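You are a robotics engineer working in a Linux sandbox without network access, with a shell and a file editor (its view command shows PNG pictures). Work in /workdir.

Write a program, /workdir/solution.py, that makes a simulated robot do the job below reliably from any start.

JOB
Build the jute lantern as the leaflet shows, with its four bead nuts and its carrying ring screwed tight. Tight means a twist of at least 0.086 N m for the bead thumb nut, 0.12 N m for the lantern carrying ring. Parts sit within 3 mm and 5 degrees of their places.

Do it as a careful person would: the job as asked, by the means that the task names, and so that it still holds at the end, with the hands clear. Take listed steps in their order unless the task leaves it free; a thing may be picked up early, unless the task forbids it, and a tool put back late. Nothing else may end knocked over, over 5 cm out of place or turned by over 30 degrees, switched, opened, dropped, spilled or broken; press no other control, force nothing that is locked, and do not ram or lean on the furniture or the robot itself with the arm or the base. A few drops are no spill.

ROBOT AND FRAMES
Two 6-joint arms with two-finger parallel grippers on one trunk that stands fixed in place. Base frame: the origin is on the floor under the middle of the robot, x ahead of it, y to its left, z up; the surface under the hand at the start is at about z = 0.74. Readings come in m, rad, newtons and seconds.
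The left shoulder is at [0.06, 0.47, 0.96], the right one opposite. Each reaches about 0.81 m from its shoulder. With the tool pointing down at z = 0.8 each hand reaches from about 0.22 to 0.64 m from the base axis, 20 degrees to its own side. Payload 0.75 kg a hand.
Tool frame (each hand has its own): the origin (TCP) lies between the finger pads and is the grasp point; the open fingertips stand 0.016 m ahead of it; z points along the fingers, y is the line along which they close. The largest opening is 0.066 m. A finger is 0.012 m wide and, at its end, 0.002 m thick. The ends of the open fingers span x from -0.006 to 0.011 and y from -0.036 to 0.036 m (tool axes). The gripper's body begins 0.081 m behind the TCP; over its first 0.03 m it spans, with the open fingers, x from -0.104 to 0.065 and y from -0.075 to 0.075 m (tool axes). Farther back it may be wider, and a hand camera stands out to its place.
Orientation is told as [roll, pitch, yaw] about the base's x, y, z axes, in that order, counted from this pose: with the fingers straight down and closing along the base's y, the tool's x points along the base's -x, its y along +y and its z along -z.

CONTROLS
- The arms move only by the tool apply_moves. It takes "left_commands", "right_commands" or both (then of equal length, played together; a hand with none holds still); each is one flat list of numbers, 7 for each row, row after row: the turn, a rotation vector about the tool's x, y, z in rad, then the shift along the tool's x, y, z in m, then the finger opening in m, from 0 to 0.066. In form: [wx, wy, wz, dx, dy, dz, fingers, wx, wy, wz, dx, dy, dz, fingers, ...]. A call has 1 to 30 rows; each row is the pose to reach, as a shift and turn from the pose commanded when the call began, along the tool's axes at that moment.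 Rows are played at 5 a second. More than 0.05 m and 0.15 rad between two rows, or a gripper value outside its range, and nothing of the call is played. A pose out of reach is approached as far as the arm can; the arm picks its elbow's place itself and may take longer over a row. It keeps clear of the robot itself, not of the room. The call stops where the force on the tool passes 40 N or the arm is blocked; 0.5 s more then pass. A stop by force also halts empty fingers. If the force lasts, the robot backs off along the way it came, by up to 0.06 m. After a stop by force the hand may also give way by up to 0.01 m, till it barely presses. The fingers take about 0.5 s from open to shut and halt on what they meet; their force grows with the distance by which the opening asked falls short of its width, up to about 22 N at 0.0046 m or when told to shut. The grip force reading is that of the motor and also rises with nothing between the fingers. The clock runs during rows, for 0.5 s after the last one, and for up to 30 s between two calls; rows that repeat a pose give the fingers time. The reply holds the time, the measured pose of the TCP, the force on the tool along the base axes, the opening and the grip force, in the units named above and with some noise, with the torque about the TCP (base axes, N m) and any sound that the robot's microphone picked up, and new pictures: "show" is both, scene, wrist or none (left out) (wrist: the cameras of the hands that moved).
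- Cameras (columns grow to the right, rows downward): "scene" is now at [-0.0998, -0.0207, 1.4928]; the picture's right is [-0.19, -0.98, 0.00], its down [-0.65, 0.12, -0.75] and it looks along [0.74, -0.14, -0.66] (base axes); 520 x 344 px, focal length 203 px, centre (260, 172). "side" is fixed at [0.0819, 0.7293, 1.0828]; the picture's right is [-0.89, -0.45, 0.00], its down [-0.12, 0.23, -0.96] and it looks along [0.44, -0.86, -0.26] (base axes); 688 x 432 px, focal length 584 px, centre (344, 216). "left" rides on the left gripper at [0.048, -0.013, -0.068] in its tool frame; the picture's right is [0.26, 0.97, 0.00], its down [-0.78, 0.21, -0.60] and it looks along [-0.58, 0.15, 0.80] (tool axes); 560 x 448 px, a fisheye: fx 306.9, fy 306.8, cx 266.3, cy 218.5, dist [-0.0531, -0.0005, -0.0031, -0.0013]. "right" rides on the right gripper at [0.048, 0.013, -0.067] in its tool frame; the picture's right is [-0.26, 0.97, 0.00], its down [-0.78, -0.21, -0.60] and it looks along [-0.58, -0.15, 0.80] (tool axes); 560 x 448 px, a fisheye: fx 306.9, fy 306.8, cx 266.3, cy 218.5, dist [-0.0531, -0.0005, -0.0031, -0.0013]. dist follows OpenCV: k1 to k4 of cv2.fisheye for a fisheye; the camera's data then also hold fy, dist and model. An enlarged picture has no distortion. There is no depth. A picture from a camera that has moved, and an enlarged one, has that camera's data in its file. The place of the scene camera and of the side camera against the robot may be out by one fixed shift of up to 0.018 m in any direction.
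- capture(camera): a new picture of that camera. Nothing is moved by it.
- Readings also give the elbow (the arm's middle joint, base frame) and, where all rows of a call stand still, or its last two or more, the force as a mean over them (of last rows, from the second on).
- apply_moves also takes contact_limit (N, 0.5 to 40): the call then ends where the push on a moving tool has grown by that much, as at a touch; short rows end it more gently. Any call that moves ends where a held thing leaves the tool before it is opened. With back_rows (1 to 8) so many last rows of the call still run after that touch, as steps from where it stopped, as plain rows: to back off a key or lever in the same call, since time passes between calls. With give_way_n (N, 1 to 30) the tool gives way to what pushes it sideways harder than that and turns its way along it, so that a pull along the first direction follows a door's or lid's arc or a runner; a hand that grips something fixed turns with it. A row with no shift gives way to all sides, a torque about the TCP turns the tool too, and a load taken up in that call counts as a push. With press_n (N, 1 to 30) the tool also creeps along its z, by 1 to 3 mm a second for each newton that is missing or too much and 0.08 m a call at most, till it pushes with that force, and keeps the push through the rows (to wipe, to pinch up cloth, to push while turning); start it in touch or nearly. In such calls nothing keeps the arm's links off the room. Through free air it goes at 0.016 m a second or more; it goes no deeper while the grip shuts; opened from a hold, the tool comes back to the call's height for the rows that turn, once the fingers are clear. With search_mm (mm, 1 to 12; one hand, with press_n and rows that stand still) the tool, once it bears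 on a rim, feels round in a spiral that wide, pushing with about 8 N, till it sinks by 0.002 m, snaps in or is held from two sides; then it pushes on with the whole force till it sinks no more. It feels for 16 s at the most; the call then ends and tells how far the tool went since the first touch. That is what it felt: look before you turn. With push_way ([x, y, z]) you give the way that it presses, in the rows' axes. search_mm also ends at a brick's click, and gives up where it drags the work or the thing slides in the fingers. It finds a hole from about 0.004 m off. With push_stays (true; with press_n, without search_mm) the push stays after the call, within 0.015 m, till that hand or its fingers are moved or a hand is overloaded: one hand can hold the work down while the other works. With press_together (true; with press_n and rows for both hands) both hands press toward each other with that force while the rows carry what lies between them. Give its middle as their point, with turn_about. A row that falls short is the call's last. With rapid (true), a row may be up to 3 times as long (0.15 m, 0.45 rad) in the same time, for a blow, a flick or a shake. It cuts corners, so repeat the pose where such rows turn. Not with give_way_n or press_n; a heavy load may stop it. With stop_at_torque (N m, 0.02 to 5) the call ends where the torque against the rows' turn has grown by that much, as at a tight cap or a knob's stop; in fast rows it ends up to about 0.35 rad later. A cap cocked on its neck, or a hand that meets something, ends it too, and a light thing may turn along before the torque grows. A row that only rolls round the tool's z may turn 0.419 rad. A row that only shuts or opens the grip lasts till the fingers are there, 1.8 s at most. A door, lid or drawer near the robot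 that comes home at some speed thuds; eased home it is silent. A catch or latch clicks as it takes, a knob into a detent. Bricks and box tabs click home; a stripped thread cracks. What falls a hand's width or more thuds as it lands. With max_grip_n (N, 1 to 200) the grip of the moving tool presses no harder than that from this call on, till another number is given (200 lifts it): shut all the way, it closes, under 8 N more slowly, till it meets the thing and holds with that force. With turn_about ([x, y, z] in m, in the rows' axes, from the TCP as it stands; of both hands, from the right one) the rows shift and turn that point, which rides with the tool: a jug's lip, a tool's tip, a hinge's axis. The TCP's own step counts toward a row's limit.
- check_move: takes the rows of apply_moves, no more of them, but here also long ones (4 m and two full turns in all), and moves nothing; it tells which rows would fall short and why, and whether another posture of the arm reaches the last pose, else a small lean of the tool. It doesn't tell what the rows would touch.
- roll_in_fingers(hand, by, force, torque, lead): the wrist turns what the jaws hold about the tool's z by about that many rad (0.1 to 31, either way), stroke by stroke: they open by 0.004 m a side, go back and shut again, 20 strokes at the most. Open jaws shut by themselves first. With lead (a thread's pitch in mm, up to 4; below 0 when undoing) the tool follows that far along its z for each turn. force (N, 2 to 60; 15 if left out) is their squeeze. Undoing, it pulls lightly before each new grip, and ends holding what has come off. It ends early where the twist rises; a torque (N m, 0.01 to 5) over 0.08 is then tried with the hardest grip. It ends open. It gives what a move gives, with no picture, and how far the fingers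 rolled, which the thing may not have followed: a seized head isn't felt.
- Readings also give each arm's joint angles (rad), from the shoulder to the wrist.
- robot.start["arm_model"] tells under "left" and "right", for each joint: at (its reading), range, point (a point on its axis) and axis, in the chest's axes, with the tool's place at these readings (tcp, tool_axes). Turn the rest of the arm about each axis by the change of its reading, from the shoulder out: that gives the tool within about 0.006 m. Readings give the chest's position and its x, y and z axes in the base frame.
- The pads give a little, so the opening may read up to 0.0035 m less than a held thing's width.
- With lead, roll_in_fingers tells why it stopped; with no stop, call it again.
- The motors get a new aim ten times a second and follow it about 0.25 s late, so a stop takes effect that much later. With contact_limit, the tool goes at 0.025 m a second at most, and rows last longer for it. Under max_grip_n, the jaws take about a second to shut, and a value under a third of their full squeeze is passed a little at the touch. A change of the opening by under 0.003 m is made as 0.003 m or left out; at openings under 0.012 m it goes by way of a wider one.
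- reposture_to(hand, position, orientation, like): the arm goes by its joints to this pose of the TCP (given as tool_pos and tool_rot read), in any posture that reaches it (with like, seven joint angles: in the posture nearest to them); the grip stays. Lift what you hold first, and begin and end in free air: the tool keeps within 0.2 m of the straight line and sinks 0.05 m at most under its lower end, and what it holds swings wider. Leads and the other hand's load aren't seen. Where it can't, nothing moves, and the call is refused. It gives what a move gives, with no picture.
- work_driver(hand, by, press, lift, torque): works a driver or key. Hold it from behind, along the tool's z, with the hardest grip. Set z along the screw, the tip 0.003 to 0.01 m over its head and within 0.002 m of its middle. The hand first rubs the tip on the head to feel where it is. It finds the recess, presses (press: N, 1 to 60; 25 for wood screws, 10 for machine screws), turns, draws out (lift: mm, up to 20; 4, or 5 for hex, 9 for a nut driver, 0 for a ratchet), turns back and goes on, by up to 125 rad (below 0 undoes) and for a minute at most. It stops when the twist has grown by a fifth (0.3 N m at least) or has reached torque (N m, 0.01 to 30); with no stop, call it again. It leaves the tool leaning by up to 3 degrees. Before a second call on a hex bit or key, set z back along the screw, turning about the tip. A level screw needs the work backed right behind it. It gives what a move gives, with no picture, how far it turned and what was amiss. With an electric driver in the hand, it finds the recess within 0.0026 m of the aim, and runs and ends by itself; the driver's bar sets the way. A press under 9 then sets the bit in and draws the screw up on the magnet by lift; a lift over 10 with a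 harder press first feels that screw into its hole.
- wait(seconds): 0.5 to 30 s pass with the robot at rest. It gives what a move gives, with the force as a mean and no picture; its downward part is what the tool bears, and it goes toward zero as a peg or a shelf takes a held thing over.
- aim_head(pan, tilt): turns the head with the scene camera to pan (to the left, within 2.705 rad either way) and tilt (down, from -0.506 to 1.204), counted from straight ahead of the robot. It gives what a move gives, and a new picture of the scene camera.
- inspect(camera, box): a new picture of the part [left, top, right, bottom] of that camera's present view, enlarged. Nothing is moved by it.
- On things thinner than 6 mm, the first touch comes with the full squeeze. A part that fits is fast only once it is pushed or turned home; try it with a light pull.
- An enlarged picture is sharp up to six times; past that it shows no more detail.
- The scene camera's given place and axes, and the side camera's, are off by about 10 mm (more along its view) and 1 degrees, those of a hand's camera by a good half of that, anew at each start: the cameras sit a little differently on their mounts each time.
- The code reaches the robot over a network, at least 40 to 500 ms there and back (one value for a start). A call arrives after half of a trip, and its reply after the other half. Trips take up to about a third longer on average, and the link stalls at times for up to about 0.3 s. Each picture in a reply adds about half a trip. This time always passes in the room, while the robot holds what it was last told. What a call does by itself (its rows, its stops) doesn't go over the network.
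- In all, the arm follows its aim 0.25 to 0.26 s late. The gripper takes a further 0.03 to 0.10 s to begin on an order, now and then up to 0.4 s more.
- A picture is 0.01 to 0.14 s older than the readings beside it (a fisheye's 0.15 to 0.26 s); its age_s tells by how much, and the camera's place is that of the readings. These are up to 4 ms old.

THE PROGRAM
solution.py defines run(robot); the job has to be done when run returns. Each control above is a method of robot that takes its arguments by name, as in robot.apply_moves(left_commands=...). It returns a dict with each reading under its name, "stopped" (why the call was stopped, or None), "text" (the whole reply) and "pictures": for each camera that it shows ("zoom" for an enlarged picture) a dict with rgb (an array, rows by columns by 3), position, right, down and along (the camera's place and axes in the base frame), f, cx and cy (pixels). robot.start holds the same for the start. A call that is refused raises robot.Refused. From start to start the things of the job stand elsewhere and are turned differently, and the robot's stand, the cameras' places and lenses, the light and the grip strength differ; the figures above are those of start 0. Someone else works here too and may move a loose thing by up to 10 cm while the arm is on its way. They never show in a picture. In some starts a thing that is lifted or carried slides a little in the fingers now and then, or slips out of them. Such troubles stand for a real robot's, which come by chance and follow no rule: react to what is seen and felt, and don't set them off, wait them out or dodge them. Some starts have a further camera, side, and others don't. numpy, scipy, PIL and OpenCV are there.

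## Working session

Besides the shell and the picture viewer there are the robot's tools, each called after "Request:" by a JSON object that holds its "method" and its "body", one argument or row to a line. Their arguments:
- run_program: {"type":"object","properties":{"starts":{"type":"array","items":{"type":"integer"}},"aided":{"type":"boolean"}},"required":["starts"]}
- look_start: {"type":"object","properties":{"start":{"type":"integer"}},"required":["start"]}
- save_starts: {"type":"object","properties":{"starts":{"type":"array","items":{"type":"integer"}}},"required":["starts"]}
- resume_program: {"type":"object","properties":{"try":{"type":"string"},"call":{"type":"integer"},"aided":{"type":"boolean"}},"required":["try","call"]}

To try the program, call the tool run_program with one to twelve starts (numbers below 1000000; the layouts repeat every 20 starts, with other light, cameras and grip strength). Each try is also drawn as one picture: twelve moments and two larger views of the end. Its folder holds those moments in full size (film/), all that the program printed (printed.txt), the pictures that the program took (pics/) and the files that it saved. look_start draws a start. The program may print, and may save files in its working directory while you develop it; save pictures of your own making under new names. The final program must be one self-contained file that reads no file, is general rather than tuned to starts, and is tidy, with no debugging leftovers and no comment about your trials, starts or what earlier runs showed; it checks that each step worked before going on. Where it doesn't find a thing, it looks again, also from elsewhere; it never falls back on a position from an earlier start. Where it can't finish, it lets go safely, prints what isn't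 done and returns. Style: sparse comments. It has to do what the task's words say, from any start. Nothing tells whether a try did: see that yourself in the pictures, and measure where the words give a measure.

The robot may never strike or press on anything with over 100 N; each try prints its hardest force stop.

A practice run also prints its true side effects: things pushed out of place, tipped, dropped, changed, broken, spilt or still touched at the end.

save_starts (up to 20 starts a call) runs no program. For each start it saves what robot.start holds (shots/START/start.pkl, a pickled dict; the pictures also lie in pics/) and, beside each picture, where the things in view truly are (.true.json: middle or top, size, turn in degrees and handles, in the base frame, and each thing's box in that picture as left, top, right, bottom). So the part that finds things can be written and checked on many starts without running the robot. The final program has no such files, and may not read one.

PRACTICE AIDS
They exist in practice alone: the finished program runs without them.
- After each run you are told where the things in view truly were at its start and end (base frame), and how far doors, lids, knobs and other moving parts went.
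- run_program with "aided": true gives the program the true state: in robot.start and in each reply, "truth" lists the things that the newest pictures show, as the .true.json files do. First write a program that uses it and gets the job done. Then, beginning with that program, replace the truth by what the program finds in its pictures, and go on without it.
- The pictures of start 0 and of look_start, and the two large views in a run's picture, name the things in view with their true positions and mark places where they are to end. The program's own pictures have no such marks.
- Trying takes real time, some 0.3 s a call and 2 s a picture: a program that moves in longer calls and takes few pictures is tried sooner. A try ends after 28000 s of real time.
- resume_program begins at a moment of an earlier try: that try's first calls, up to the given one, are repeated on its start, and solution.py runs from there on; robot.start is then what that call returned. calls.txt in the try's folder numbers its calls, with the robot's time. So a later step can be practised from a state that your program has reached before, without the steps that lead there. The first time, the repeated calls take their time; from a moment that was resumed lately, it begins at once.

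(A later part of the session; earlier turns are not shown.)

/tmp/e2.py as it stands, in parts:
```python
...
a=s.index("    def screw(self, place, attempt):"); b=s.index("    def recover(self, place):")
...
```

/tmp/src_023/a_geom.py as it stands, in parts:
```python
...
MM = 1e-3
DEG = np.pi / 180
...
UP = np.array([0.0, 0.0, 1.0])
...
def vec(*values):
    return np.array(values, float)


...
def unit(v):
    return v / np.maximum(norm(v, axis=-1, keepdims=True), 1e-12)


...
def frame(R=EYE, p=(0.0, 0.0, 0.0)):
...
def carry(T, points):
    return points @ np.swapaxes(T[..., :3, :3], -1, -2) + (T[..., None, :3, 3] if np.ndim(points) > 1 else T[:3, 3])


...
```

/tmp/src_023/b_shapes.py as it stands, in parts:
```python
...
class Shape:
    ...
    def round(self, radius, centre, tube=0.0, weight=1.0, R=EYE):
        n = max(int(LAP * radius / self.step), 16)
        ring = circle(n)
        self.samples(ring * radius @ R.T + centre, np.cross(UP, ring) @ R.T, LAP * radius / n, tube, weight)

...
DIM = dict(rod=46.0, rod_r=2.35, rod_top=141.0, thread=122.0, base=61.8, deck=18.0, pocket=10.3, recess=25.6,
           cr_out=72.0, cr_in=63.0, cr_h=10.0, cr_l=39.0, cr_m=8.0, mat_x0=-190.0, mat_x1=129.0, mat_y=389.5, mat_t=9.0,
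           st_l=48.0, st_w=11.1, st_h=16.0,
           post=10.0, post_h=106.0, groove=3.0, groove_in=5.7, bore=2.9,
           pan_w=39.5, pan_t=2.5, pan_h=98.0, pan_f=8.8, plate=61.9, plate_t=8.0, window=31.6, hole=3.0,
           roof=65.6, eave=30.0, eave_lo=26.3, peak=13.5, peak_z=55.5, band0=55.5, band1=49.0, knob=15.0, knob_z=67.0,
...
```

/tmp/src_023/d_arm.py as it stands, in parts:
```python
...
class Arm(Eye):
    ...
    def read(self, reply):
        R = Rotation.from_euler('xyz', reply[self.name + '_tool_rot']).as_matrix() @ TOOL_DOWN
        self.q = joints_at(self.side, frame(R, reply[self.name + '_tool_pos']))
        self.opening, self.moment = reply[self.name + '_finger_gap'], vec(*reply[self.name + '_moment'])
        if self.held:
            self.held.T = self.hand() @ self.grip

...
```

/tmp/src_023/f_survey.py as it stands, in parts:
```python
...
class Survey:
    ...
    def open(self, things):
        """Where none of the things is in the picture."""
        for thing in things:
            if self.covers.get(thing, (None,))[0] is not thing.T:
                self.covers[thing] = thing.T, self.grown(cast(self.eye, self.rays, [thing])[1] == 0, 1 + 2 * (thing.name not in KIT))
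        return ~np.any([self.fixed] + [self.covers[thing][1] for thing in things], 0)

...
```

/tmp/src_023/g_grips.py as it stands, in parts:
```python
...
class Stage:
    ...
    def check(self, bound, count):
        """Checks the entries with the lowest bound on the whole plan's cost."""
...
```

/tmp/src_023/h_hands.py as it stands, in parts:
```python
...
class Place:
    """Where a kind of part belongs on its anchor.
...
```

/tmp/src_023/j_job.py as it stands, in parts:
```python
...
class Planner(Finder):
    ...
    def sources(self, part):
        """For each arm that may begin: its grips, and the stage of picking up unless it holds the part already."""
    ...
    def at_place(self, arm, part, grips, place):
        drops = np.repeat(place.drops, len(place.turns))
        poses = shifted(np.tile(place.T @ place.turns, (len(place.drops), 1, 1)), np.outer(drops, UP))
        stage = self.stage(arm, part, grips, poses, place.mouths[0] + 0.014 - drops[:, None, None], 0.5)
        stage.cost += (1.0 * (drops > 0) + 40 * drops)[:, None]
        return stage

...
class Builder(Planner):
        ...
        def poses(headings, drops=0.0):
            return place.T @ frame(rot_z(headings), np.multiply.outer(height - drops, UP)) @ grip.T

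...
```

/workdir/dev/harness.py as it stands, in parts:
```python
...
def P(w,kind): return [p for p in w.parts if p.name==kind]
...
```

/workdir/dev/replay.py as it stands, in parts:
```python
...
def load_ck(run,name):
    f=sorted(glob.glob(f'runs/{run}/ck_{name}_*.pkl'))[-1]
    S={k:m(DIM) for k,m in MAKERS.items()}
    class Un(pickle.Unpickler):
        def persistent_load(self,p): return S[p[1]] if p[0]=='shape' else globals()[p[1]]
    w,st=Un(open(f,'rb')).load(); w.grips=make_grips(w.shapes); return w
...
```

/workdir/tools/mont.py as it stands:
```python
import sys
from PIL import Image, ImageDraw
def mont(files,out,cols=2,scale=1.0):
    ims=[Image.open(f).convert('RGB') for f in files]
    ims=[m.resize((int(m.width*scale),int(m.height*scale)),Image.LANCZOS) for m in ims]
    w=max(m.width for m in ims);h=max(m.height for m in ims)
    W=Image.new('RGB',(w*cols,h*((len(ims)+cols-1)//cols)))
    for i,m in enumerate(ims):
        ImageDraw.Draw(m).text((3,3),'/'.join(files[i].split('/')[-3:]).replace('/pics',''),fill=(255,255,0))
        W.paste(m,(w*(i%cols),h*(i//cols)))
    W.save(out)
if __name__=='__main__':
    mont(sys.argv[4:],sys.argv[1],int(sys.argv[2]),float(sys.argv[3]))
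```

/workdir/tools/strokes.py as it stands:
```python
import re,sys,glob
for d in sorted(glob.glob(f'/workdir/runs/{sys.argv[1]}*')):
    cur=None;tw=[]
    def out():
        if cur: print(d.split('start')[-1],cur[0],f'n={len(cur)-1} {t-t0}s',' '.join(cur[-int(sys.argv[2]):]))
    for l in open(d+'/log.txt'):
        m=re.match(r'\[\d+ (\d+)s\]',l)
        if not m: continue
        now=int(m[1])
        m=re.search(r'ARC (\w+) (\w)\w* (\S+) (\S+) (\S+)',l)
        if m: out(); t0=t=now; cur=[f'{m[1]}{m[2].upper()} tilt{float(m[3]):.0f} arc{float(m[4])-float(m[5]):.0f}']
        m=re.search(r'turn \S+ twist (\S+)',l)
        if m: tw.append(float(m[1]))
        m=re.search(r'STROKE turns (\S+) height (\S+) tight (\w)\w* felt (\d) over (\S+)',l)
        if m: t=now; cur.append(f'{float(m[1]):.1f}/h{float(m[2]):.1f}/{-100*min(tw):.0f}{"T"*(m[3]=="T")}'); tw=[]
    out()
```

```bash
cd /workdir && python3 tools/strokes.py 023 5
```

```text
121 nutL tilt40 arc36 n=64 688s 6.0/h-0.3/-13 6.1/h-0.5/5 6.1/h-0.5/20T 6.2/h-0.5/17T 6.2/h-0.4/17T
121 nutR tilt40 arc100 n=25 373s 5.8/h-0.6/2 6.1/h-0.9/3 6.2/h-0.8/12T 6.2/h-0.8/13T 6.2/h-0.8/12T
121 nutL tilt40 arc112 n=22 347s 5.6/h-0.3/2 5.9/h0.0/1 6.2/h-0.9/9T 6.2/h-0.6/10T 6.3/h-0.9/16T
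121 nutR tilt20 arc152 n=17 327s 5.5/h0.0/2 5.9/h-0.4/1 6.3/h-0.6/15T 6.4/h-0.7/17T 6.4/h-0.9/21T
121 ringR tilt50 arc104 n=26 443s 5.5/h0.4/3 5.8/h0.3/4 6.1/h0.0/19T 6.1/h-0.0/48T 6.1/h0.0/60T
122 nutL tilt50 arc52 n=45 463s 5.9/h0.0/1 6.1/h0.0/3 6.2/h-0.3/13T 6.3/h-0.2/17T 6.4/h-0.1/18T
122 nutR tilt40 arc100 n=24 295s 5.6/h0.0/4 5.8/h-0.7/3 6.1/h-0.8/15T 6.2/h-0.8/11T 6.3/h-0.7/18T
122 nutR tilt40 arc112 n=22 277s 5.6/h-0.1/7 5.9/h0.0/-0 6.2/h-0.6/20T 6.2/h-0.3/17T 6.3/h-0.4/14T
122 nutR tilt20 arc156 n=17 260s 5.6/h0.0/-1 6.1/h-0.9/19 6.1/h-0.9/16T 6.2/h-1.1/21T 6.3/h-0.8/27T
123 nutR tilt20 arc160 n=16 246s 5.3/h0.1/2 5.8/h0.0/2 6.2/h-0.5/25T 6.3/h-0.4/18T 6.3/h-0.4/19T
123 nutR tilt0 arc212 n=13 155s 5.3/h0.0/4 5.9/h-0.2/3 6.1/h-0.3/22T 6.1/h-0.3/28T 6.2/h-0.1/25T
123 nutR tilt0 arc216 n=13 172s 5.4/h0.3/1 6.0/h-0.1/14 6.1/h-0.3/18T 6.2/h-0.3/28T 6.2/h-0.1/22T
123 nutR tilt0 arc216 n=13 170s 5.4/h0.0/5 6.0/h-0.3/4 6.1/h-0.2/18T 6.2/h-0.4/26T 6.2/h-0.5/15T
123 ringR tilt0 arc216 n=14 190s 5.0/h1.0/8 5.5/h0.7/5 6.0/h0.2/24T 6.0/h0.1/25T 6.0/h0.1/34T
124 nutR tilt30 arc132 n=19 313s 5.5/h0.0/1 5.9/h-0.6/6 6.1/h-0.8/18T 6.2/h-0.5/25T 6.3/h-0.6/19T
124 nutR tilt0 arc216 n=13 184s 5.4/h0.1/3 6.0/h-0.3/15 6.1/h-0.4/18T 6.2/h-0.4/22T 6.2/h-0.4/17T
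124 nutR tilt0 arc212 n=13 182s 5.3/h0.5/-0 5.9/h-0.1/3 6.1/h-0.2/18T 6.1/h-0.3/26T 6.2/h-0.5/24T
124 nutR tilt0 arc216 n=13 185s 5.4/h0.2/2 6.0/h-0.4/3 6.1/h-0.3/22T 6.1/h-0.2/18T 6.2/h-0.3/23T
124 ringR tilt20 arc156 n=26 393s 5.6/h0.6/3 5.9/h-0.1/15 6.0/h0.5/22T 6.0/h0.4/34T 6.0/h0.5/28T
125 nutR tilt30 arc132 n=19 318s 5.5/h0.1/-3 5.9/h-0.0/-5 6.2/h-0.2/21T 6.2/h-0.1/13T 6.3/h-0.2/19T
125 nutR tilt0 arc212 n=13 204s 5.3/h0.2/2 5.9/h-0.3/-0 6.2/h-0.5/15T 6.2/h-0.4/18T 6.3/h-0.5/31T
125 nutR tilt0 arc216 n=13 193s 5.4/h0.6/3 6.0/h0.3/16 6.1/h-0.0/19T 6.2/h0.1/23T 6.2/h0.1/21T
125 nutR tilt0 arc216 n=13 189s 5.4/h0.0/-0 6.0/h-0.5/-1 6.1/h-0.6/24T 6.1/h-0.7/17T 6.2/h-0.6/26T
125 ringR tilt20 arc148 n=26 433s 5.5/h0.5/10 5.8/h0.4/6 6.0/h-0.1/19T 6.0/h-0.2/23T 6.0/h-0.3/43T
127 nutR tilt20 arc152 n=17 271s 5.5/h0.1/6 5.9/h-0.0/-4 6.3/h-0.3/13T 6.3/h-0.3/16T 6.4/h-0.2/21T
127 nutR tilt0 arc216 n=13 159s 5.4/h0.0/-1 6.0/h-0.8/6 6.1/h-0.6/19T 6.1/h-0.5/18T 6.2/h-0.6/16T
127 nutR tilt0 arc216 n=13 158s 5.4/h0.4/5 6.0/h-0.1/6 6.1/h-0.2/16T 6.2/h-0.1/18T 6.2/h-0.1/20T
127 nutR tilt0 arc212 n=13 153s 5.3/h0.0/4 5.9/h-0.9/3 6.1/h-0.6/21T 6.1/h-0.7/16T 6.2/h-0.8/22T
127 ringR tilt0 arc216 n=14 184s 5.1/h0.8/3 5.6/h0.4/4 6.0/h0.0/20T 6.0/h-0.1/23T 6.0/h-0.0/28T
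128 nutR tilt40 arc72 n=28 408s 4.8/h1.2/1 5.0/h1.0/-6 5.2/h0.9/-3 5.4/h0.7/8 5.6/h0.3/-1
128 nutR tilt40 arc68 n=6 99s 6.0/h0.0/23 6.1/h-0.4/4T 6.2/h-0.2/17T 6.3/h-0.2/19T 6.3/h-0.1/16T
128 nutR tilt40 arc116 n=21 333s 5.5/h0.0/-5 5.8/h-0.8/-3 6.1/h-1.0/7T 6.2/h-1.0/9T 6.2/h-0.9/18T
128 nutR tilt30 arc128 n=20 314s 5.7/h0.1/4 6.0/h0.0/4 6.3/h-0.1/19T 6.3/h-0.1/21T 6.3/h-0.2/19T
128 nutR tilt0 arc216 n=13 185s 5.4/h0.2/1 6.0/h-0.1/4 6.1/h-0.1/26T 6.1/h0.1/17T 6.2/h-0.0/21T
128 ringR tilt40 arc108 n=26 415s 5.5/h0.5/5 5.7/h0.2/-2 6.0/h-0.2/21T 6.0/h-0.2/59T 6.0/h-0.4/62T
131 nutR tilt0 arc212 n=13 197s 5.3/h0.6/3 5.9/h0.1/13 6.2/h-0.0/25T 6.2/h-0.3/20T 6.3/h0.1/19T
131 nutR tilt0 arc216 n=13 176s 5.4/h0.3/1 6.0/h-0.3/8 6.2/h-0.2/23T 6.2/h-0.2/20T 6.3/h-0.2/24T
131 nutR tilt0 arc212 n=13 183s 5.3/h0.2/-1 5.9/h-0.2/3 6.2/h-0.2/26T 6.3/h-0.4/26T 6.3/h-0.3/17T
131 nutR tilt0 arc212 n=13 169s 5.3/h0.3/2 5.9/h-0.4/4 6.1/h-0.4/21T 6.1/h-0.5/22T 6.2/h-0.5/25T
131 ringR tilt0 arc216 n=14 234s 5.0/h0.8/4 5.5/h0.3/4 6.0/h-0.1/22T 6.0/h-0.3/30T 6.0/h-0.1/54T
132 nutR tilt40 arc84 n=29 406s 5.8/h0.2/-9 6.1/h-0.1/18 6.1/h-0.1/16T 6.1/h-0.0/11T 6.2/h-0.0/26T
132 nutR tilt30 arc128 n=20 338s 5.7/h-0.4/8 6.0/h0.0/2 6.1/h-0.6/18T 6.1/h-0.6/27T 6.2/h-0.6/20T
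132 nutR tilt30 arc136 n=19 330s 5.7/h0.0/-6 6.0/h-0.6/4 6.1/h-0.5/20T 6.2/h-0.6/21T 6.2/h-0.7/27T
132 nutR tilt0 arc216 n=13 180s 5.4/h0.0/7 6.0/h-0.8/4 6.1/h-0.8/28T 6.1/h-0.9/21T 6.2/h-0.8/25T
132 ringR tilt40 arc120 n=26 405s 5.5/h0.1/1 5.7/h0.1/6 6.0/h0.0/27T 6.0/h-0.3/28T 6.0/h-0.3/37T
134 nutR tilt40 arc116 n=21 312s 5.5/h0.1/9 5.8/h-0.3/7 6.1/h-0.2/37T 6.1/h-0.1/18T 6.2/h-0.2/15T
134 nutR tilt20 arc156 n=17 297s 5.6/h0.0/1 6.1/h-0.7/23 6.1/h-0.8/17T 6.2/h-0.7/24T 6.2/h-0.7/14T
134 nutR tilt10 arc168 n=16 217s 5.6/h0.0/-1 6.1/h0.0/-2 6.2/h-0.4/14T 6.2/h-0.5/20T 6.3/h-0.3/24T
134 nutR tilt0 arc212 n=13 163s 5.3/h0.0/2 5.9/h-0.3/-1 6.1/h-0.3/16T 6.2/h-0.4/25T 6.3/h-0.4/23T
134 ringR tilt30 arc136 n=28 417s 6.1/h0.1/6 6.4/h0.1/11 6.6/h-0.0/23T 6.6/h-0.2/22T 6.6/h-0.3/58T
136 nutR tilt40 arc108 n=23 334s 5.7/h0.0/4 6.0/h0.0/19 6.1/h-0.1/19T 6.2/h-0.1/18T 6.2/h-0.1/18T
136 nutR tilt30 arc144 n=18 310s 5.6/h-0.6/-1 6.0/h0.0/9 6.2/h-0.7/16T 6.2/h-0.6/18T 6.3/h-0.7/13T
136 nutR tilt10 arc160 n=16 236s 5.3/h0.5/4 5.8/h0.1/2 6.2/h-0.0/20T 6.3/h-0.0/19T 6.3/h0.0/16T
136 nutR tilt0 arc216 n=13 194s 5.4/h0.1/3 6.0/h-0.7/3 6.1/h-0.3/20T 6.1/h-0.2/22T 6.2/h-0.2/23T
136 ringR tilt30 arc124 n=26 436s 5.6/h0.4/-2 5.8/h-0.1/9 6.0/h0.4/34T 6.0/h0.3/25T 6.1/h0.1/21T
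137 nutL tilt30 arc144 n=18 290s 5.6/h0.1/-2 6.0/h0.0/3 6.1/h-0.0/26T 6.1/h0.0/13T 6.2/h-0.0/21T
137 nutR tilt30 arc128 n=20 319s 5.7/h-0.1/1 6.0/h0.0/-0 6.3/h-0.3/22T 6.4/h-0.5/17T 6.5/h-0.4/14T
137 nutL tilt0 arc212 n=13 189s 5.3/h0.0/1 5.9/h-0.6/4 6.1/h-0.7/24T 6.2/h-0.7/19T 6.3/h-0.7/15T
137 nutR tilt0 arc212 n=13 187s 5.3/h0.0/7 5.9/h-0.3/2 6.2/h-0.6/16T 6.2/h-0.1/20T 6.3/h-0.5/18T
```

```bash
cd /workdir && python3 tools/mont.py /tmp/a.png 1 1.0 runs/023_start122/looks/276.jpg runs/023_start137/looks/217.jpg; python3 -c "
from PIL import Image; print(Image.open('/tmp/a.png').size)"
```

```text
(1680, 1120)
```

View /tmp/a.png

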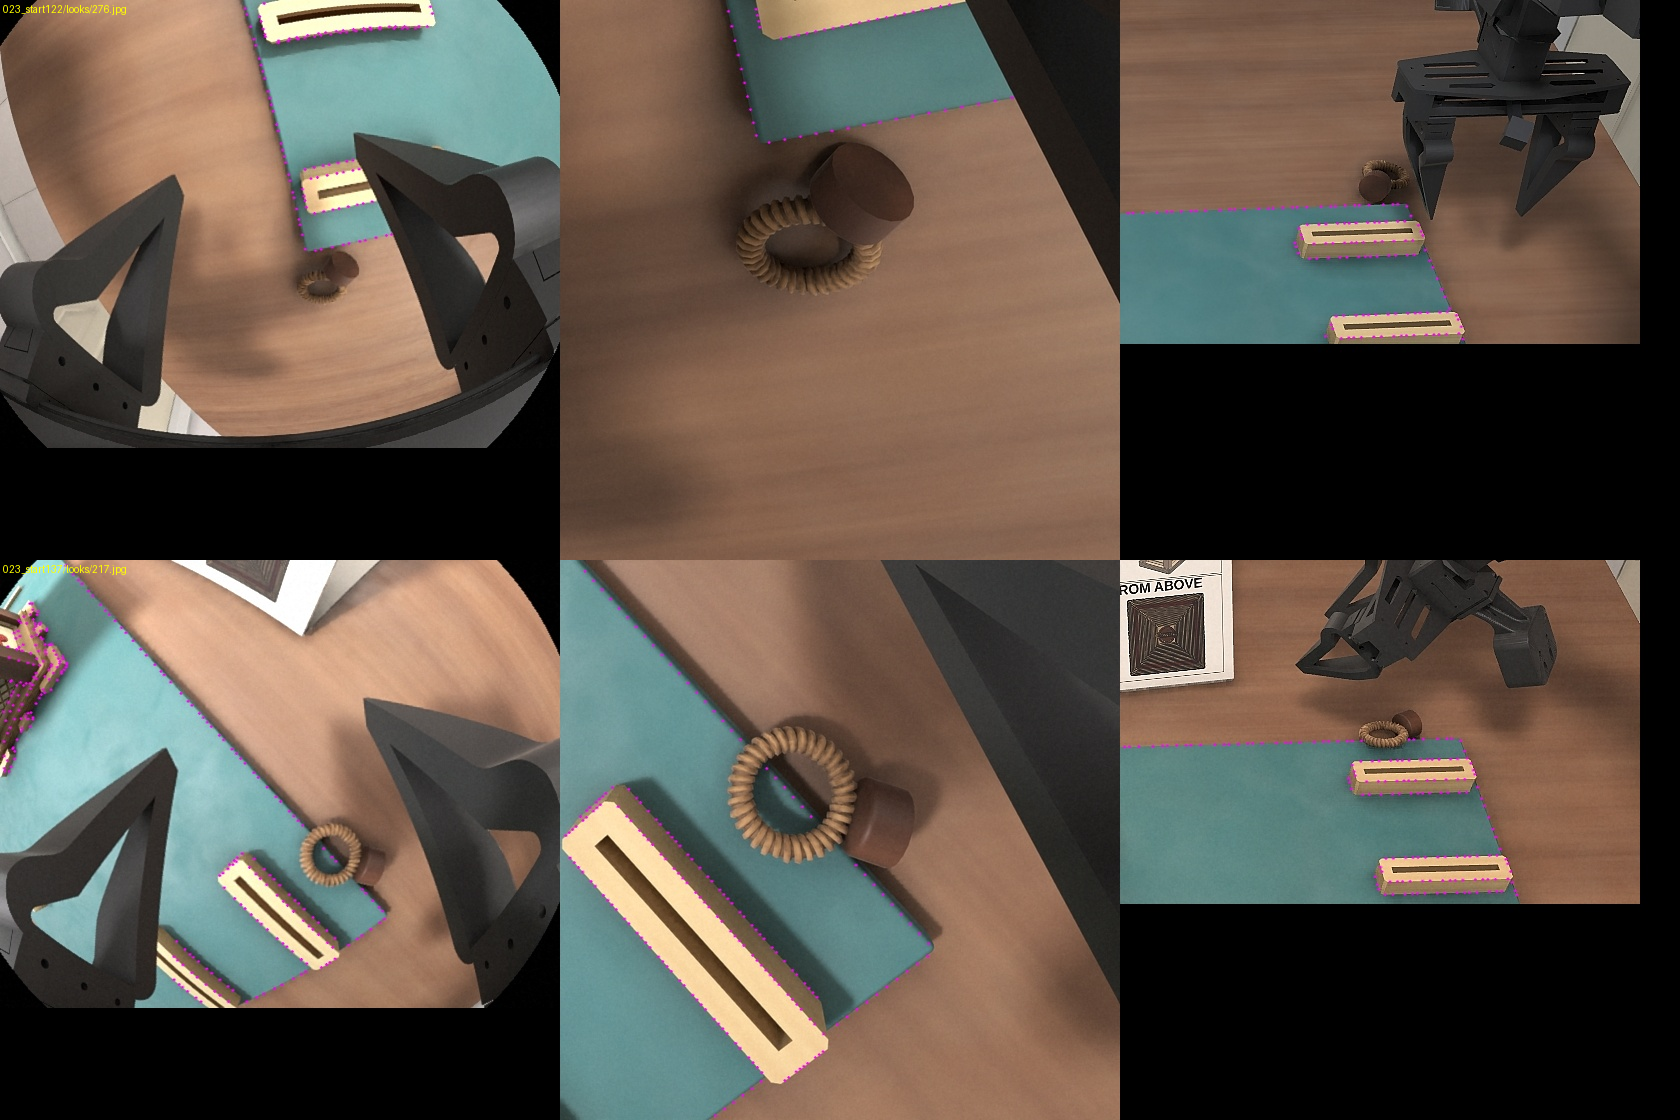

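```bash
cd /workdir && cat dev/replay.py | head -40; cat dev/mock2.py; grep -n "ring" src/b_shapes.py src/i_find.py src/f_survey.py | head -30
```

```text
import os,sys
os.chdir('/workdir')
exec(open('/workdir/dev/harness.py').read())
import json
from PIL import Image
def pics_of(run):
    calls=[l.split() for l in open(f'runs/{run}/calls.txt') if l[0].isdigit()]
    ns=[int(c[0]) for c in calls if c[-1] in('capture','inspect','aim_head')]
    fs=sorted([f for f in glob.glob(f'runs/{run}/pics/*.png') if not os.path.basename(f).startswith('000')],key=lambda f:int(os.path.basename(f).split('_')[0]))
    ns=ns[len(ns)-len(fs):] if len(fs)<len(ns) else ns
    return dict(zip(ns,fs))
def load_pic(f):
    d=json.load(open(f[:-4]+'.json')); d['rgb']=np.array(Image.open(f).convert('RGB')); return d
def load_ck(run,name):
    f=sorted(glob.glob(f'runs/{run}/ck_{name}_*.pkl'))[-1]
    S={k:m(DIM) for k,m in MAKERS.items()}
    class Un(pickle.Unpickler):
        def persistent_load(self,p): return S[p[1]] if p[0]=='shape' else globals()[p[1]]
    w,st=Un(open(f,'rb')).load(); w.grips=make_grips(w.shapes); return w
def set_arm(arm,pic):
    arm.q=joints_at(arm.side,given_pose(pic)@inv(arm.given_mount))
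"""Displaced nuts/ring/candle/socket: python3 dev/mock2.py kind seed count"""
exec(open('/workdir/dev/mock.py').read().split("if __name__")[0])
kind,seed,count=sys.argv[1],int(sys.argv[2]),int(sys.argv[3])
for i in range(seed,seed+count):
    rng=np.random.default_rng(i); n=i%20; w,R=setup(n); t0=time.process_time()
    want=rng.integers(KIT[kind]) if kind!='nut' else 3
    for place in w.places():
        if place.kind==kind and sum(p.name==kind for p in w.built)==want: break
        c=w.candidates(place); p=c[rng.integers(len(c))]; p.T=shifted(place.T,-UP*THREADS.get(place.kind,[0,0])[1]); w.built.append(p)
    p=w.candidates(place)[0]; T=p.T
    for k in range(10000):
        a=rng.random()*LAP; d=rng.uniform(.04,.1)*vec(np.cos(a),np.sin(a),0); m=carry(T,p.shape.middle)+d
        if 'eave' in sys.argv: m=P(w,'roof')[0].p+rng.uniform(-.085,.085,3)*[1,1,0]
        p.T=resting(p.shape,T[:3,:3] if kind!='nut' else EYE,m)
        pts=carry(p.T,p.shape.corners); pts[:,2]=np.maximum(pts[:,2],.003)
        if clearance(np.c_[pts,0*pts[:,0]][None],[t for t in w.landmarks+w.parts+[w.leaflet] if t is not p],.01)[0]>.002 and m[0]>-.225 and (m[0]<.05 or kind!='nut'): break
    R.place=place; OUT.clear(); R.low=1; where=p.p/MM
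    try: w.put(place,1)
    except Trouble as e: OUT.append(f'FAIL({e})')
    print(i,where.round(),' '.join(OUT),f'low{R.low/MM:.1f}'*int(R.low<.5*MM),*[r.p[:2].round(3) for r in w.loose('roof') if 'None' in ' '.join(OUT)],f'cpu{time.process_time()-t0:.0f}',flush=True)
src/b_shapes.py:44:        ring = circle(sides) * (1 + 1 / np.cos(np.pi / sides)) / 2
src/b_shapes.py:45:        self.solid(np.r_[ring * radius + [*centre, low], ring * (top or radius) + [*centre, high]], paint, side, hard)
src/b_shapes.py:68:        ring = circle(n)
src/b_shapes.py:69:        self.samples(ring * radius @ R.T + centre, np.cross(UP, ring) @ R.T, LAP * radius / n, tube, weight)
src/b_shapes.py:105:            ring = circle(48) @ shortest_turn(UP, view).T
src/b_shapes.py:107:            extra = [self.bead(ring * np.sqrt(1 - sine ** 2) + view * sine) * MM, np.cross(view, ring),
src/b_shapes.py:122:           bead=10.65, bead_h=7.65, bead_n=3.5, bead_hole=2.5, ring=15.9, ring_t=3.9, ring_z=32.0, hub=12.0, hub_h=12.0)
src/b_shapes.py:281:def make_ring(d):
src/b_shapes.py:288:    R, centre = rot_x(np.pi / 2), vec(0, 0, d['ring_z'])
src/b_shapes.py:289:    s.round(d['ring'], centre, d['ring_t'], weight=0.7, R=R)
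src/b_shapes.py:290:    spokes, section = circle(12) @ R.T, circle(6) * d['ring_t'] * 1.08
src/b_shapes.py:291:    rims = [centre + np.outer(d['ring'] + section[:, 0], spoke) + np.outer(section[:, 1], R[:, 2]) for spoke in spokes]
src/b_shapes.py:298:              panel=make_panel, plate=make_plate, nut=make_nut, roof=make_roof, ring=make_ring)
src/i_find.py:87:        least = 0.45 if kind == 'ring' else 0.36
src/i_find.py:150:        uneven = np.ptp(ground(1.4 * carry(part.T, shape.corners) - 0.4 * middle)) > 0 and (ground(middle) < 0 or part.name in ('ring', 'nut'))
src/i_find.py:152:        surveys = [Survey(view, self.bench, things[1:] + [part]) for view in views if part.name == 'ring']
src/f_survey.py:4:KIT = dict(panel=4, plate=1, roof=1, post=4, socket=1, candle=1, nut=4, ring=1)
src/f_survey.py:20:                ring=[yawed(RING_LYING, 360, 20)])
src/f_survey.py:21:ASPECTS = dict(post=yawed(EYE, 360, 30), ring=RING_LYING.T @ yawed(RING_LYING, 360, 24),
src/f_survey.py:59:        fringe = cv2.dilate((fine[..., 1] < -0.04).astype(np.uint8), np.ones((5, 5), np.uint8))
src/f_survey.py:66:        odd, rough = (np.sqrt(cv2.GaussianBlur(self.halved(values * (1 - fringe)), (0, 0), 0.7)) for values in (odd, rough))
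```

```bash
cd /workdir && cat src/i_find.py; sed -n '/^def clearance/,/^def [a-z]/p' src/*.py; sed -n '/^def hand_spheres/,/^def [a-z]/p' src/*.py
```

```text
# ---------------------------------------------------------------- finding things

class Finder(Worker):
    def __init__(self, robot):
        super().__init__(robot)
        self.surveys, self.overviews, self.last_seen = [], [], {}

    def find_kit(self):
        """Finds the teal mat in the head camera and measures the base on it."""
        for pan in (0, 0.5, -0.5, 1.0, -1.0):
            picture = self.robot.aim_head(pan=pan, tilt=0.86)['pictures']['scene']
            kit = mat_pose(picture)
            if kit is None:
                continue
            middle = kit[:3, 3] - picture['position']
            picture = self.robot.aim_head(pan=float(np.arctan2(middle[1], middle[0])), tilt=0.86)['pictures']['scene']
            if self.settle_on(picture, mat_pose(picture)):
                return
        raise Trouble('the mat with the kit is nowhere in sight')

    def settle_on(self, picture, kit):
        if kit is None:
            return False
        self.stand_at(inv(kit))
        camera = Body('scene', inv(kit) @ given_pose(picture), cov=spread(0.6, 0.6, 9, 9))
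        self.lock_on(View(picture, camera))
        self.head.saw(camera)
        self.look([self.head], spots=[(vec(0, y, 0.03), 0.13) for y in (-0.28, 0, 0.28)])
        self.stand_at(self.head.pose.T @ inv(given_pose(picture)))
        return self.quality > 0.4

    def overview(self):
        self.look([self.head], spots=[(vec(-0.06, y, 0.02), 0.23) for y in (-0.24, 0.24)])
        return self.views

    def find_leaflet(self, views):
        """Finds the leaflet's white lower edge on the table behind the mat."""
        best = 0.5
        for yaw in np.arange(-16, 17) * DEG:
            points = np.c_[tuple(grid(np.arange(0.13, 0.27, 0.003), np.arange(-0.35, 0.35, 0.005), [-9 * MM]))] @ rot_z(yaw).T
            white = 0
            for view in views:
                tone = tones(view.sample(points))
                white = np.maximum(white, (tone[:, 0] > -0.6) & (np.abs(tone[:, 1:]).max(1) < 0.15))
            white = white.reshape(-1, 140).astype(np.float32)
            edge = cv2.blur(white[3:] * (1 - white[:-3]), (85, 1), borderType=cv2.BORDER_CONSTANT)
            if edge.max() > best:
                best, self.leaflet.T = edge.max(), at(*points[140 * 3 + edge.argmax(), :2], 0, yaw)

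    def loose(self, kind=None):
        held = [arm.held for arm in self.arms]
        return [part for part in self.parts if part not in self.built + held and kind in (None, part.name)]

    def missing(self):
        return [kind for kind, count in KIT.items() if sum(part.name == kind for part in self.parts) < count]

    def survey(self, eye, views):
        """Forgets the loose parts that the views show gone or show better, and takes in the missing ones that they show."""
        self.surveys = [Survey(view, self.bench, self.things()[1:]) for view in views]
        for part in self.loose():
            others = [thing for thing in self.things()[1:] if thing is not part]
            shown, filled = max(survey.match(part, survey.open(others))[2:] for survey in self.surveys)
            if shown > 0.5 and (filled < 0.5 or part.shown < min(shown - 0.1, 0.7)):
                note('GONE', part.name, part.p / MM, shown, filled)
                self.forget(part)
        for kind in self.missing():
            while kind in self.missing() and self.discover(kind, eye):
                pass

    def scan(self):
        for arm in self.arms:
            self.park(arm)
        self.survey(self.head, self.overview())
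        self.overviews = self.surveys

    def forget(self, part):
        self.parts.remove(part)
        self.last_seen[part.name] = part.p

    def discover(self, kind, eye):
        shape, things = self.shapes[kind], self.things()[1:]
        spots = [([(survey.match(Body(kind, T, shape), survey.open(things))[0], T)], survey)
                 for holder in HOLDERS.get(kind, []) for T in [at(*vec(*holder) * MM)] for survey in self.surveys]
        if max([poses[0][0] for poses, _ in spots], default=0) < 0.45:
            spots += [(poses, survey) for survey in self.surveys for poses in survey.search(kind, shape, things)]
        least = 0.45 if kind == 'ring' else 0.36
        for poses, survey in sorted(spots, key=lambda spot: -max(map(first, spot[0])))[:3]:
            trials = [Body(kind, T, shape) for rating, T in poses if rating > max(least, 0.7 * max(map(first, poses)))]
            if not trials:
                break
            views = eye.close_up(survey.view.camera, *self.spot(trials[0])) or [survey.view]
            share, part = max([(self.study(trial, views, 3), trial) for trial in trials], key=first)
            rating, _, part.shown, _ = survey.match(part, survey.open(things))
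            note('FOUND', kind, share, rating, part.shown, pose_text(part.T))
            if share > 0.45 and rating > least:
                if kind == 'panel':
                    part.label = 'rosette' if self.redness(part, views[0]) > 0.1 else 'lattice'
                self.parts.append(part)
                return True
        return False

    def peer(self, point, radius, skip=()):
        """Surveys the surroundings of the point from above with a hand's camera; returns each camera's closest view."""
        for arm in sorted(self.arms, key=lambda arm: norm(arm.frames(HOME)[0][:3, 3] - point)):
            self.park(self.other(arm))
            q = self.viewpoint(arm, point, radius, lambda heading, rise, far: 2 * (rise - 1.15) ** 2 + 3 * far, skip, near=0.19)
            if q is not None:
                self.travel(arm, q, OPEN)
                self.look([arm, self.head], spots=[(point, 1.6 * radius)])
                self.survey(arm, self.views[:1])
                return list({view.camera: view for view in self.views}.values())
        return []

    def hunt(self, wanted):
        """Looks into what the head camera cannot see, until wanted() is true."""
        points = np.c_[tuple(grid(np.arange(-0.21, 0.22, 0.02), np.arange(-0.48, 0.49, 0.02), [0.01]))]
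        unseen = clearance(np.c_[points, 0 * points[:, 0]][:, None], self.things()[1:], 0.02) > 0.01
        off_mat = norm(points - np.clip(points, (-0.19, -0.39, 0), (0.13, 0.39, 1)), axis=1)
        hope = np.exp(-off_mat / 0.04) + sum(2 * np.exp(-norm(points - p, axis=1) / 0.07) for p in self.last_seen.values())
        nearby = np.exp(-np.sum((points[:, None] - points) ** 2, -1) / 0.04 ** 2)
        for _ in range(14):
            for survey in self.surveys:
                unseen &= ~survey.bare(points, self.things()[1:])
            if wanted() or not unseen.any():
                break
            k = np.argmax(nearby @ (unseen * hope) * unseen)
            unseen &= nearby[k] < 0.5
            note('HUNT', points[k] / MM, self.missing())
            self.peer(points[k], 0.03)

    def examine(self, part):
        """Finds the part anew from close by, and returns it as two cameras see it."""
        middle = carry(part.T, part.shape.middle)
        if part.name not in HOLDERS:
            part.shown = 0
        views = self.peer(middle, part.shape.radius, [part])
        for part in self.loose(part.name):
            if norm(carry(part.T, part.shape.middle) - middle) < max(part.shape.radius, 0.015):
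                if views:
                    self.study(part, views, 3)
                note('EXAMINED', part.name, pose_text(part.T))
                return part
        raise Trouble(f'the {part.name} is not where it was')

    def study(self, part, views, doubt):
        """Tries the ways in which the part may be turned and keeps the one that the views bear out best."""
        things, shape = [thing for thing in self.things() if thing is not part], part.shape
        middle, ray = carry(part.T, shape.middle), unit(part.p - views[0].camera.p)
        uneven = np.ptp(ground(1.4 * carry(part.T, shape.corners) - 0.4 * middle)) > 0 and (ground(middle) < 0 or part.name in ('ring', 'nut'))
        level = lean_of(part.T) < 0.1 and not uneven and part.name != 'nut'
        surveys = [Survey(view, self.bench, things[1:] + [part]) for view in views if part.name == 'ring']
        trials = []
        for aspect in ASPECTS.get(part.name, [EYE]):
            R = part.T[:3, :3] @ aspect
            rise = carry(resting(shape, R, middle) - resting(shape, part.T[:3, :3], middle), shape.middle)[2]
            trial = Body(part.name, frame(R, middle - R @ shape.middle + ray * rise / min(ray[2], -0.3)), shape)
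            trial.cov = spread(1 if level else 12 if uneven or part.name == 'nut' else 3, 8, doubt, 0.7)
            trial.cov[3:, 3:] += np.outer(ray, ray) * ((7 if uneven else 0.5) * MM) ** 2
            share, _ = fit(views, things + [trial], [trial], [trial], starts=32, rounds=5, spacing=4)[trial]
            looks = [survey.match(trial, survey.open(things[1:]))[0] for survey in surveys] or [hollows_shown(view, trial, things) for view in views]
            afloat = abs(trial.p[2] - resting(shape, trial.T[:3, :3], middle)[2, 3]) * (part.name == 'nut' and not uneven)
            trials.append((share + 0.7 * np.mean(looks) - afloat / (20 * MM), share, trial))
        _, share, best = max(trials, key=first)
        part.T, part.cov = best.T, best.cov
        return share

    def redness(self, part, view):
        points = np.c_[tuple(grid([0], np.linspace(-20, 20, 15), np.linspace(30, 70, 15)))] * MM
        return np.mean(tones(view.sample(carry(part.T, points)))[:, 1] > 0.55)


def hollows_shown(view, part, things):
    """How well the dark spots on the part agree with its holes and grooves (a correlation)."""
    corners = view.project(carry(part.T, part.shape.corners))
    pixels = np.c_[tuple(grid(*np.linspace(corners.min(0), corners.max(0), 80).T))]
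    _, owner, paint, rise = cast(view.camera.p, view.rays(pixels), [part] + things)
    own = (owner == 0) & view.lens.shows(pixels) & ((rise > 0.7) | (part.name != 'post'))
    hollow = np.isin(paint[own], [PAINT['hollow'], PAINT['bore']])
    if not 3 < hollow.sum() < len(hollow):
        return 0
    dark = -tones(cv2.remap(view.rgb, pixels[None, own].astype(np.float32), None, cv2.INTER_LINEAR))[0, :, 0]
    return np.corrcoef(hollow, np.maximum(dark, np.median(dark)))[0, 1]


def mat_pose(picture):
    """The kit's frame in the robot's, roughly, from the teal that the picture shows at the height of the table."""
    view = View(picture, Body('scene', given_pose(picture)))
    tone = tones(view.level(1))
    teal = (tone[..., 1] < -0.17) & (tone[..., 2] < -0.03)
    points = view.on_level(np.argwhere(teal)[:, ::-1], 0.75)
    cells = ((points[:, :2] + 1) / 0.01).astype(int)
    near = np.all((cells >= 0) & (cells < 200), axis=1)
    plan = np.zeros((200, 200), np.uint8)
    plan[tuple(cells[near].T)] = 1
    _, labels = cv2.connectedComponents(cv2.dilate(cv2.morphologyEx(plan, cv2.MORPH_OPEN, np.ones((2, 2))), np.ones((7, 7))))
    labels = labels[tuple(cells[near].T)]
    if np.count_nonzero(labels) < 500:
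        return None
    points = points[near][labels == np.bincount(labels[labels > 0]).argmax()]
    yaws = np.arange(-45, 45, 0.5) * DEG
    ends = np.percentile(points @ rot_z(yaws), [0.2, 99.8], axis=1)
    k = np.prod((ends[1] - ends[0])[:, :2], axis=1).argmin()
    return frame(rot_z(yaws[k])) @ at(*(ends[:, k].mean(0) - vec(DIM['mat_x0'] + DIM['mat_x1'], 0, 0) * MM / 2))
def clearance(spheres, things, cap):
    """For each set of spheres, its least distance from the things, up to cap."""
    x, y, z, r = np.ascontiguousarray(spheres.reshape(-1, 4).T)
    gaps, reach = np.full(len(x), cap), r + cap
    bottom = z - reach
    for thing in things:
        corners = carry(thing.T, thing.shape.corners)
        low, high = corners.min(0), corners.max(0)
        some = np.flatnonzero(bottom < high[2])
        for k, values in ((1, y), (0, x)):
            some = some[np.abs(values[some] - (low[k] + high[k]) / 2) < (high[k] - low[k]) / 2 + reach[some]]
        if not len(some):
            continue
        local = (np.c_[x[some], y[some], z[some]] - thing.p) @ thing.T[:3, :3]
        for planes, _, middle, radius, hard, _ in thing.shape.solids:
            if hard:
                few = np.flatnonzero(np.sum((local - middle) ** 2, 1) < (radius + reach[some]) ** 2)
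                outside = (planes[:, :3] @ local[few].T + planes[:, 3:]).max(0) - r[some[few]]
                gaps[some[few]] = np.minimum(gaps[some[few]], outside)
    return gaps.reshape(spheres.shape[:-1]).min(-1)

# ---------------------------------------------------------------- matching shapes to pictures

class Body:
    """A thing or a camera: its pose in the kit's frame and how unsure that is."""

    def __init__(self, name, T, shape=None, cov=None):
        self.name, self.T, self.shape, self.cov = name, T, shape, cov
        self.riders, self.label, self.shown = [], None, 1.0

    @property
    def p(self):
        return self.T[:3, 3]


def given_pose(picture):
def hand_spheres(side):
    """Rows of x, y, z, radius and how the sphere follows the opening."""
    rows = [np.insert(packed(*box) + [0, 0, 0, 2], 4, 0, 1) for box in palm_boxes(side)]
    for way in (1, -1):
        for back in (0, 2.5, 5, 8, 11, 14, 18, 22, 26, 31, 37, 43, 50):
            corners = finger_section(back, way)
            points = np.r_[corners, (corners[[0, 2]] + corners[[1, 3]]) / 2]
            rows.append(np.c_[points, np.full((6, 2), [0.02 * back, way * 500])])
        rows += [np.insert(packed(*box, 8) * [1, way, 1, 1], 4, way * 500, 1) for box in FINGER_BOXES]
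    return np.concatenate(rows) * MM


def clearance(spheres, things, cap):
```

```bash
cd /workdir && for d in runs/021* runs/022* runs/023*; do s=${d##*start}; echo "$((s%20)) $(grep -E "(FOUND|EXAMINED) ring" $d/log.txt | tail -1 | sed 's/.*p\[/[/')"; done | sort -n | awk '!seen[$1]++'; cat > /tmp/t1.py <<'EOF'
exec(open('/workdir/dev/replay.py').read())
def ringT(p,lean,yaw):
    z=np.r_[np.array(lean)*DEG,0]; z[2]=np.sqrt(max(1-z@z,0)); return z
for run,p,lean,sg in (('023_start122',(142.2,-363,5.5),(43.97,-34.73),-1),('023_start137',(145.4,-352.2,2.5),(-26.5,50.6),1)):
    w=load_ck(run,'16'); w.overviews=[]; 
    r=P(w,'ring')[0]; z=np.r_[np.array(lean)*DEG,0]; z[2]=sg*np.sqrt(max(1-z@z,0)); x=unit(np.cross(UP,z)); r.T=frame(np.c_[x,np.cross(z,x),z],vec(*p)*MM)
    print(run,'centre',carry(r.T,vec(0,0,.032))/MM)
    place=Place('ring', w.built[-1], (0, 0, DIM['knob_z'] + 6.4), [3.6], guides=[w.built[-1]], slack=1.0)
    for arm,(grips,picks) in w.sources(r).items():
        s=picks[0]; print(arm.name,'reach',np.isfinite(s.cost).sum(1)); c0=s.cost.copy()
        s.check(s.cost,10000); print('  free',np.isfinite(s.cost).sum(1))
        put=w.at_place(arm,r,grips,place); put.check(put.cost,10000)
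        for k,j in zip(*np.nonzero(np.isfinite(c0))):
            T=s.poses[k]@grips.T[j]; print('   ',k,j,'tilt',round(np.arccos(-T[2,2])/DEG),'w',grips.width[j],round(c0[k,j],2),round(s.cost[k,j],2),'put',put.cost[:,j].min().round(2))
EOF
OPENBLAS_NUM_THREADS=1 python3 /tmp/t1.py
```

```text
0 [ -64.56 -412.46    6.09] lean[-55.53   4.49] yaw-97.9
1 [-138.35 -373.85   16.93] lean[ -9.21 -50.87] yaw-18.4
2 [ 142.63 -363.      5.05] lean[ 44.01 -34.67] yaw50.6
3 [  13.33 -415.87    3.32] lean[22.73 52.59] yaw157.3
4 [-161.34 -272.5    14.75] lean[  0.57 -56.07] yaw0.5
5 [ -60.4  -354.31   11.82] lean[-13.16 -54.08] yaw-16.8
6 [-186.07 -288.48   10.57] lean[ 49.13 -27.28] yaw61.3
7 [-144.8  -288.74   12.28] lean[-31.05 -46.68] yaw-33.8
8 [ -68.83 -411.49    4.15] lean[-10.28  56.35] yaw-170.6
9 [  31.61 -361.39   14.2 ] lean[-19.49  52.5 ] yaw-159.9
10 [-150.92 -432.71    3.61] lean[-13.2   55.73] yaw-167.4
11 [ 127.16 -435.29    2.84] lean[-2.57 57.24] yaw-176.2
12 [ 174.62 -336.44    5.1 ] lean[-40.68 -38.74] yaw-44.9
13 [ -70.37 -277.94   14.03] lean[-13.11 -54.55] yaw-13.8
14 
15 [-109.82 -394.73   10.38] lean[-53.43 -12.32] yaw-100.3
16 [-108.43 -346.61   13.62] lean[ 48.35 -28.56] yaw59.5
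17 [ 145.39 -352.21    2.5 ] lean[-26.5   50.61] yaw-132.5
18 [ -76.34 -292.25   13.95] lean[ 35.35 -43.62] yaw36.0
19 [   0.54 -430.33    3.27] lean[18.92 54.08] yaw160.3
023_start122 centre [ 166.76 -382.4    -1.19]
right reach [0 0]
  free [0 0]
left reach [0 0]
  free [0 0]
023_start137 centre [ 130.6  -323.94    5.01]
right reach [21 20]
  free [17 16]
    0 0 tilt 26 w 0.0396 0.27 2.54 put inf
    0 1 tilt 19 w 0.0396 0.16 1.98 put inf
    0 2 tilt 12 w 0.0396 0.11 1.53 put 0.21
    0 3 tilt 5 w 0.0396 0.08 1.16 put 0.13
    0 4 tilt 2 w 0.0396 0.06 0.98 put 0.11
    0 5 tilt 9 w 0.0396 0.06 1.27 put 0.09
    0 6 tilt 16 w 0.0396 0.06 1.63 put 0.07
    0 7 tilt 23 w 0.0396 0.07 2.29 put 0.06
    0 8 tilt 30 w 0.0396 0.08 3.04 put 0.04
    0 9 tilt 37 w 0.0396 0.1 5.97 put 0.03
    0 10 tilt 44 w 0.0396 0.14 inf put 0.02
    0 11 tilt 51 w 0.0396 0.21 inf put 0.02
    0 12 tilt 58 w 0.0396 0.32 inf put 0.04
    0 13 tilt 65 w 0.0396 0.53 inf put 0.19
    0 33 tilt 26 w 0.024 0.45 8.15 put inf
    0 34 tilt 19 w 0.024 0.24 6.5 put inf
    0 35 tilt 12 w 0.024 0.15 5.07 put 2.8
    0 36 tilt 5 w 0.024 0.1 3.86 put 0.59
    0 37 tilt 2 w 0.024 0.08 3.26 put 0.38
    0 38 tilt 9 w 0.024 0.07 4.29 put 0.25
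    0 39 tilt 16 w 0.024 0.07 5.51 put 0.15
    1 20 tilt 58 w 0.0396 0.38 inf put 0.02
    1 21 tilt 51 w 0.0396 0.24 inf put 0.01
    1 22 tilt 44 w 0.0396 0.16 inf put 0.01
    1 23 tilt 37 w 0.0396 0.12 inf put 0.03
    1 24 tilt 30 w 0.0396 0.09 5.12 put 0.04
    1 25 tilt 23 w 0.0396 0.07 3.97 put 0.06
    1 26 tilt 16 w 0.0396 0.06 2.29 put 0.07
    1 27 tilt 9 w 0.0396 0.06 1.28 put 0.09
    1 28 tilt 2 w 0.0396 0.07 0.98 put 0.1
    1 29 tilt 5 w 0.0396 0.08 1.16 put 0.13
    1 30 tilt 12 w 0.0396 0.11 1.52 put 0.61
    1 31 tilt 19 w 0.0396 0.16 1.96 put inf
    1 32 tilt 26 w 0.0396 0.26 2.5 put inf
    1 40 tilt 16 w 0.024 0.07 5.55 put 0.15
    1 41 tilt 9 w 0.024 0.07 4.31 put 0.16
    1 42 tilt 2 w 0.024 0.08 3.27 put 0.25
    1 43 tilt 5 w 0.024 0.1 3.85 put 0.41
    1 44 tilt 12 w 0.024 0.15 5.04 put 1.94
    1 45 tilt 19 w 0.024 0.23 6.44 put inf
    1 46 tilt 26 w 0.024 0.42 8.03 put inf
left reach [0 0]
  free [0 0]
```

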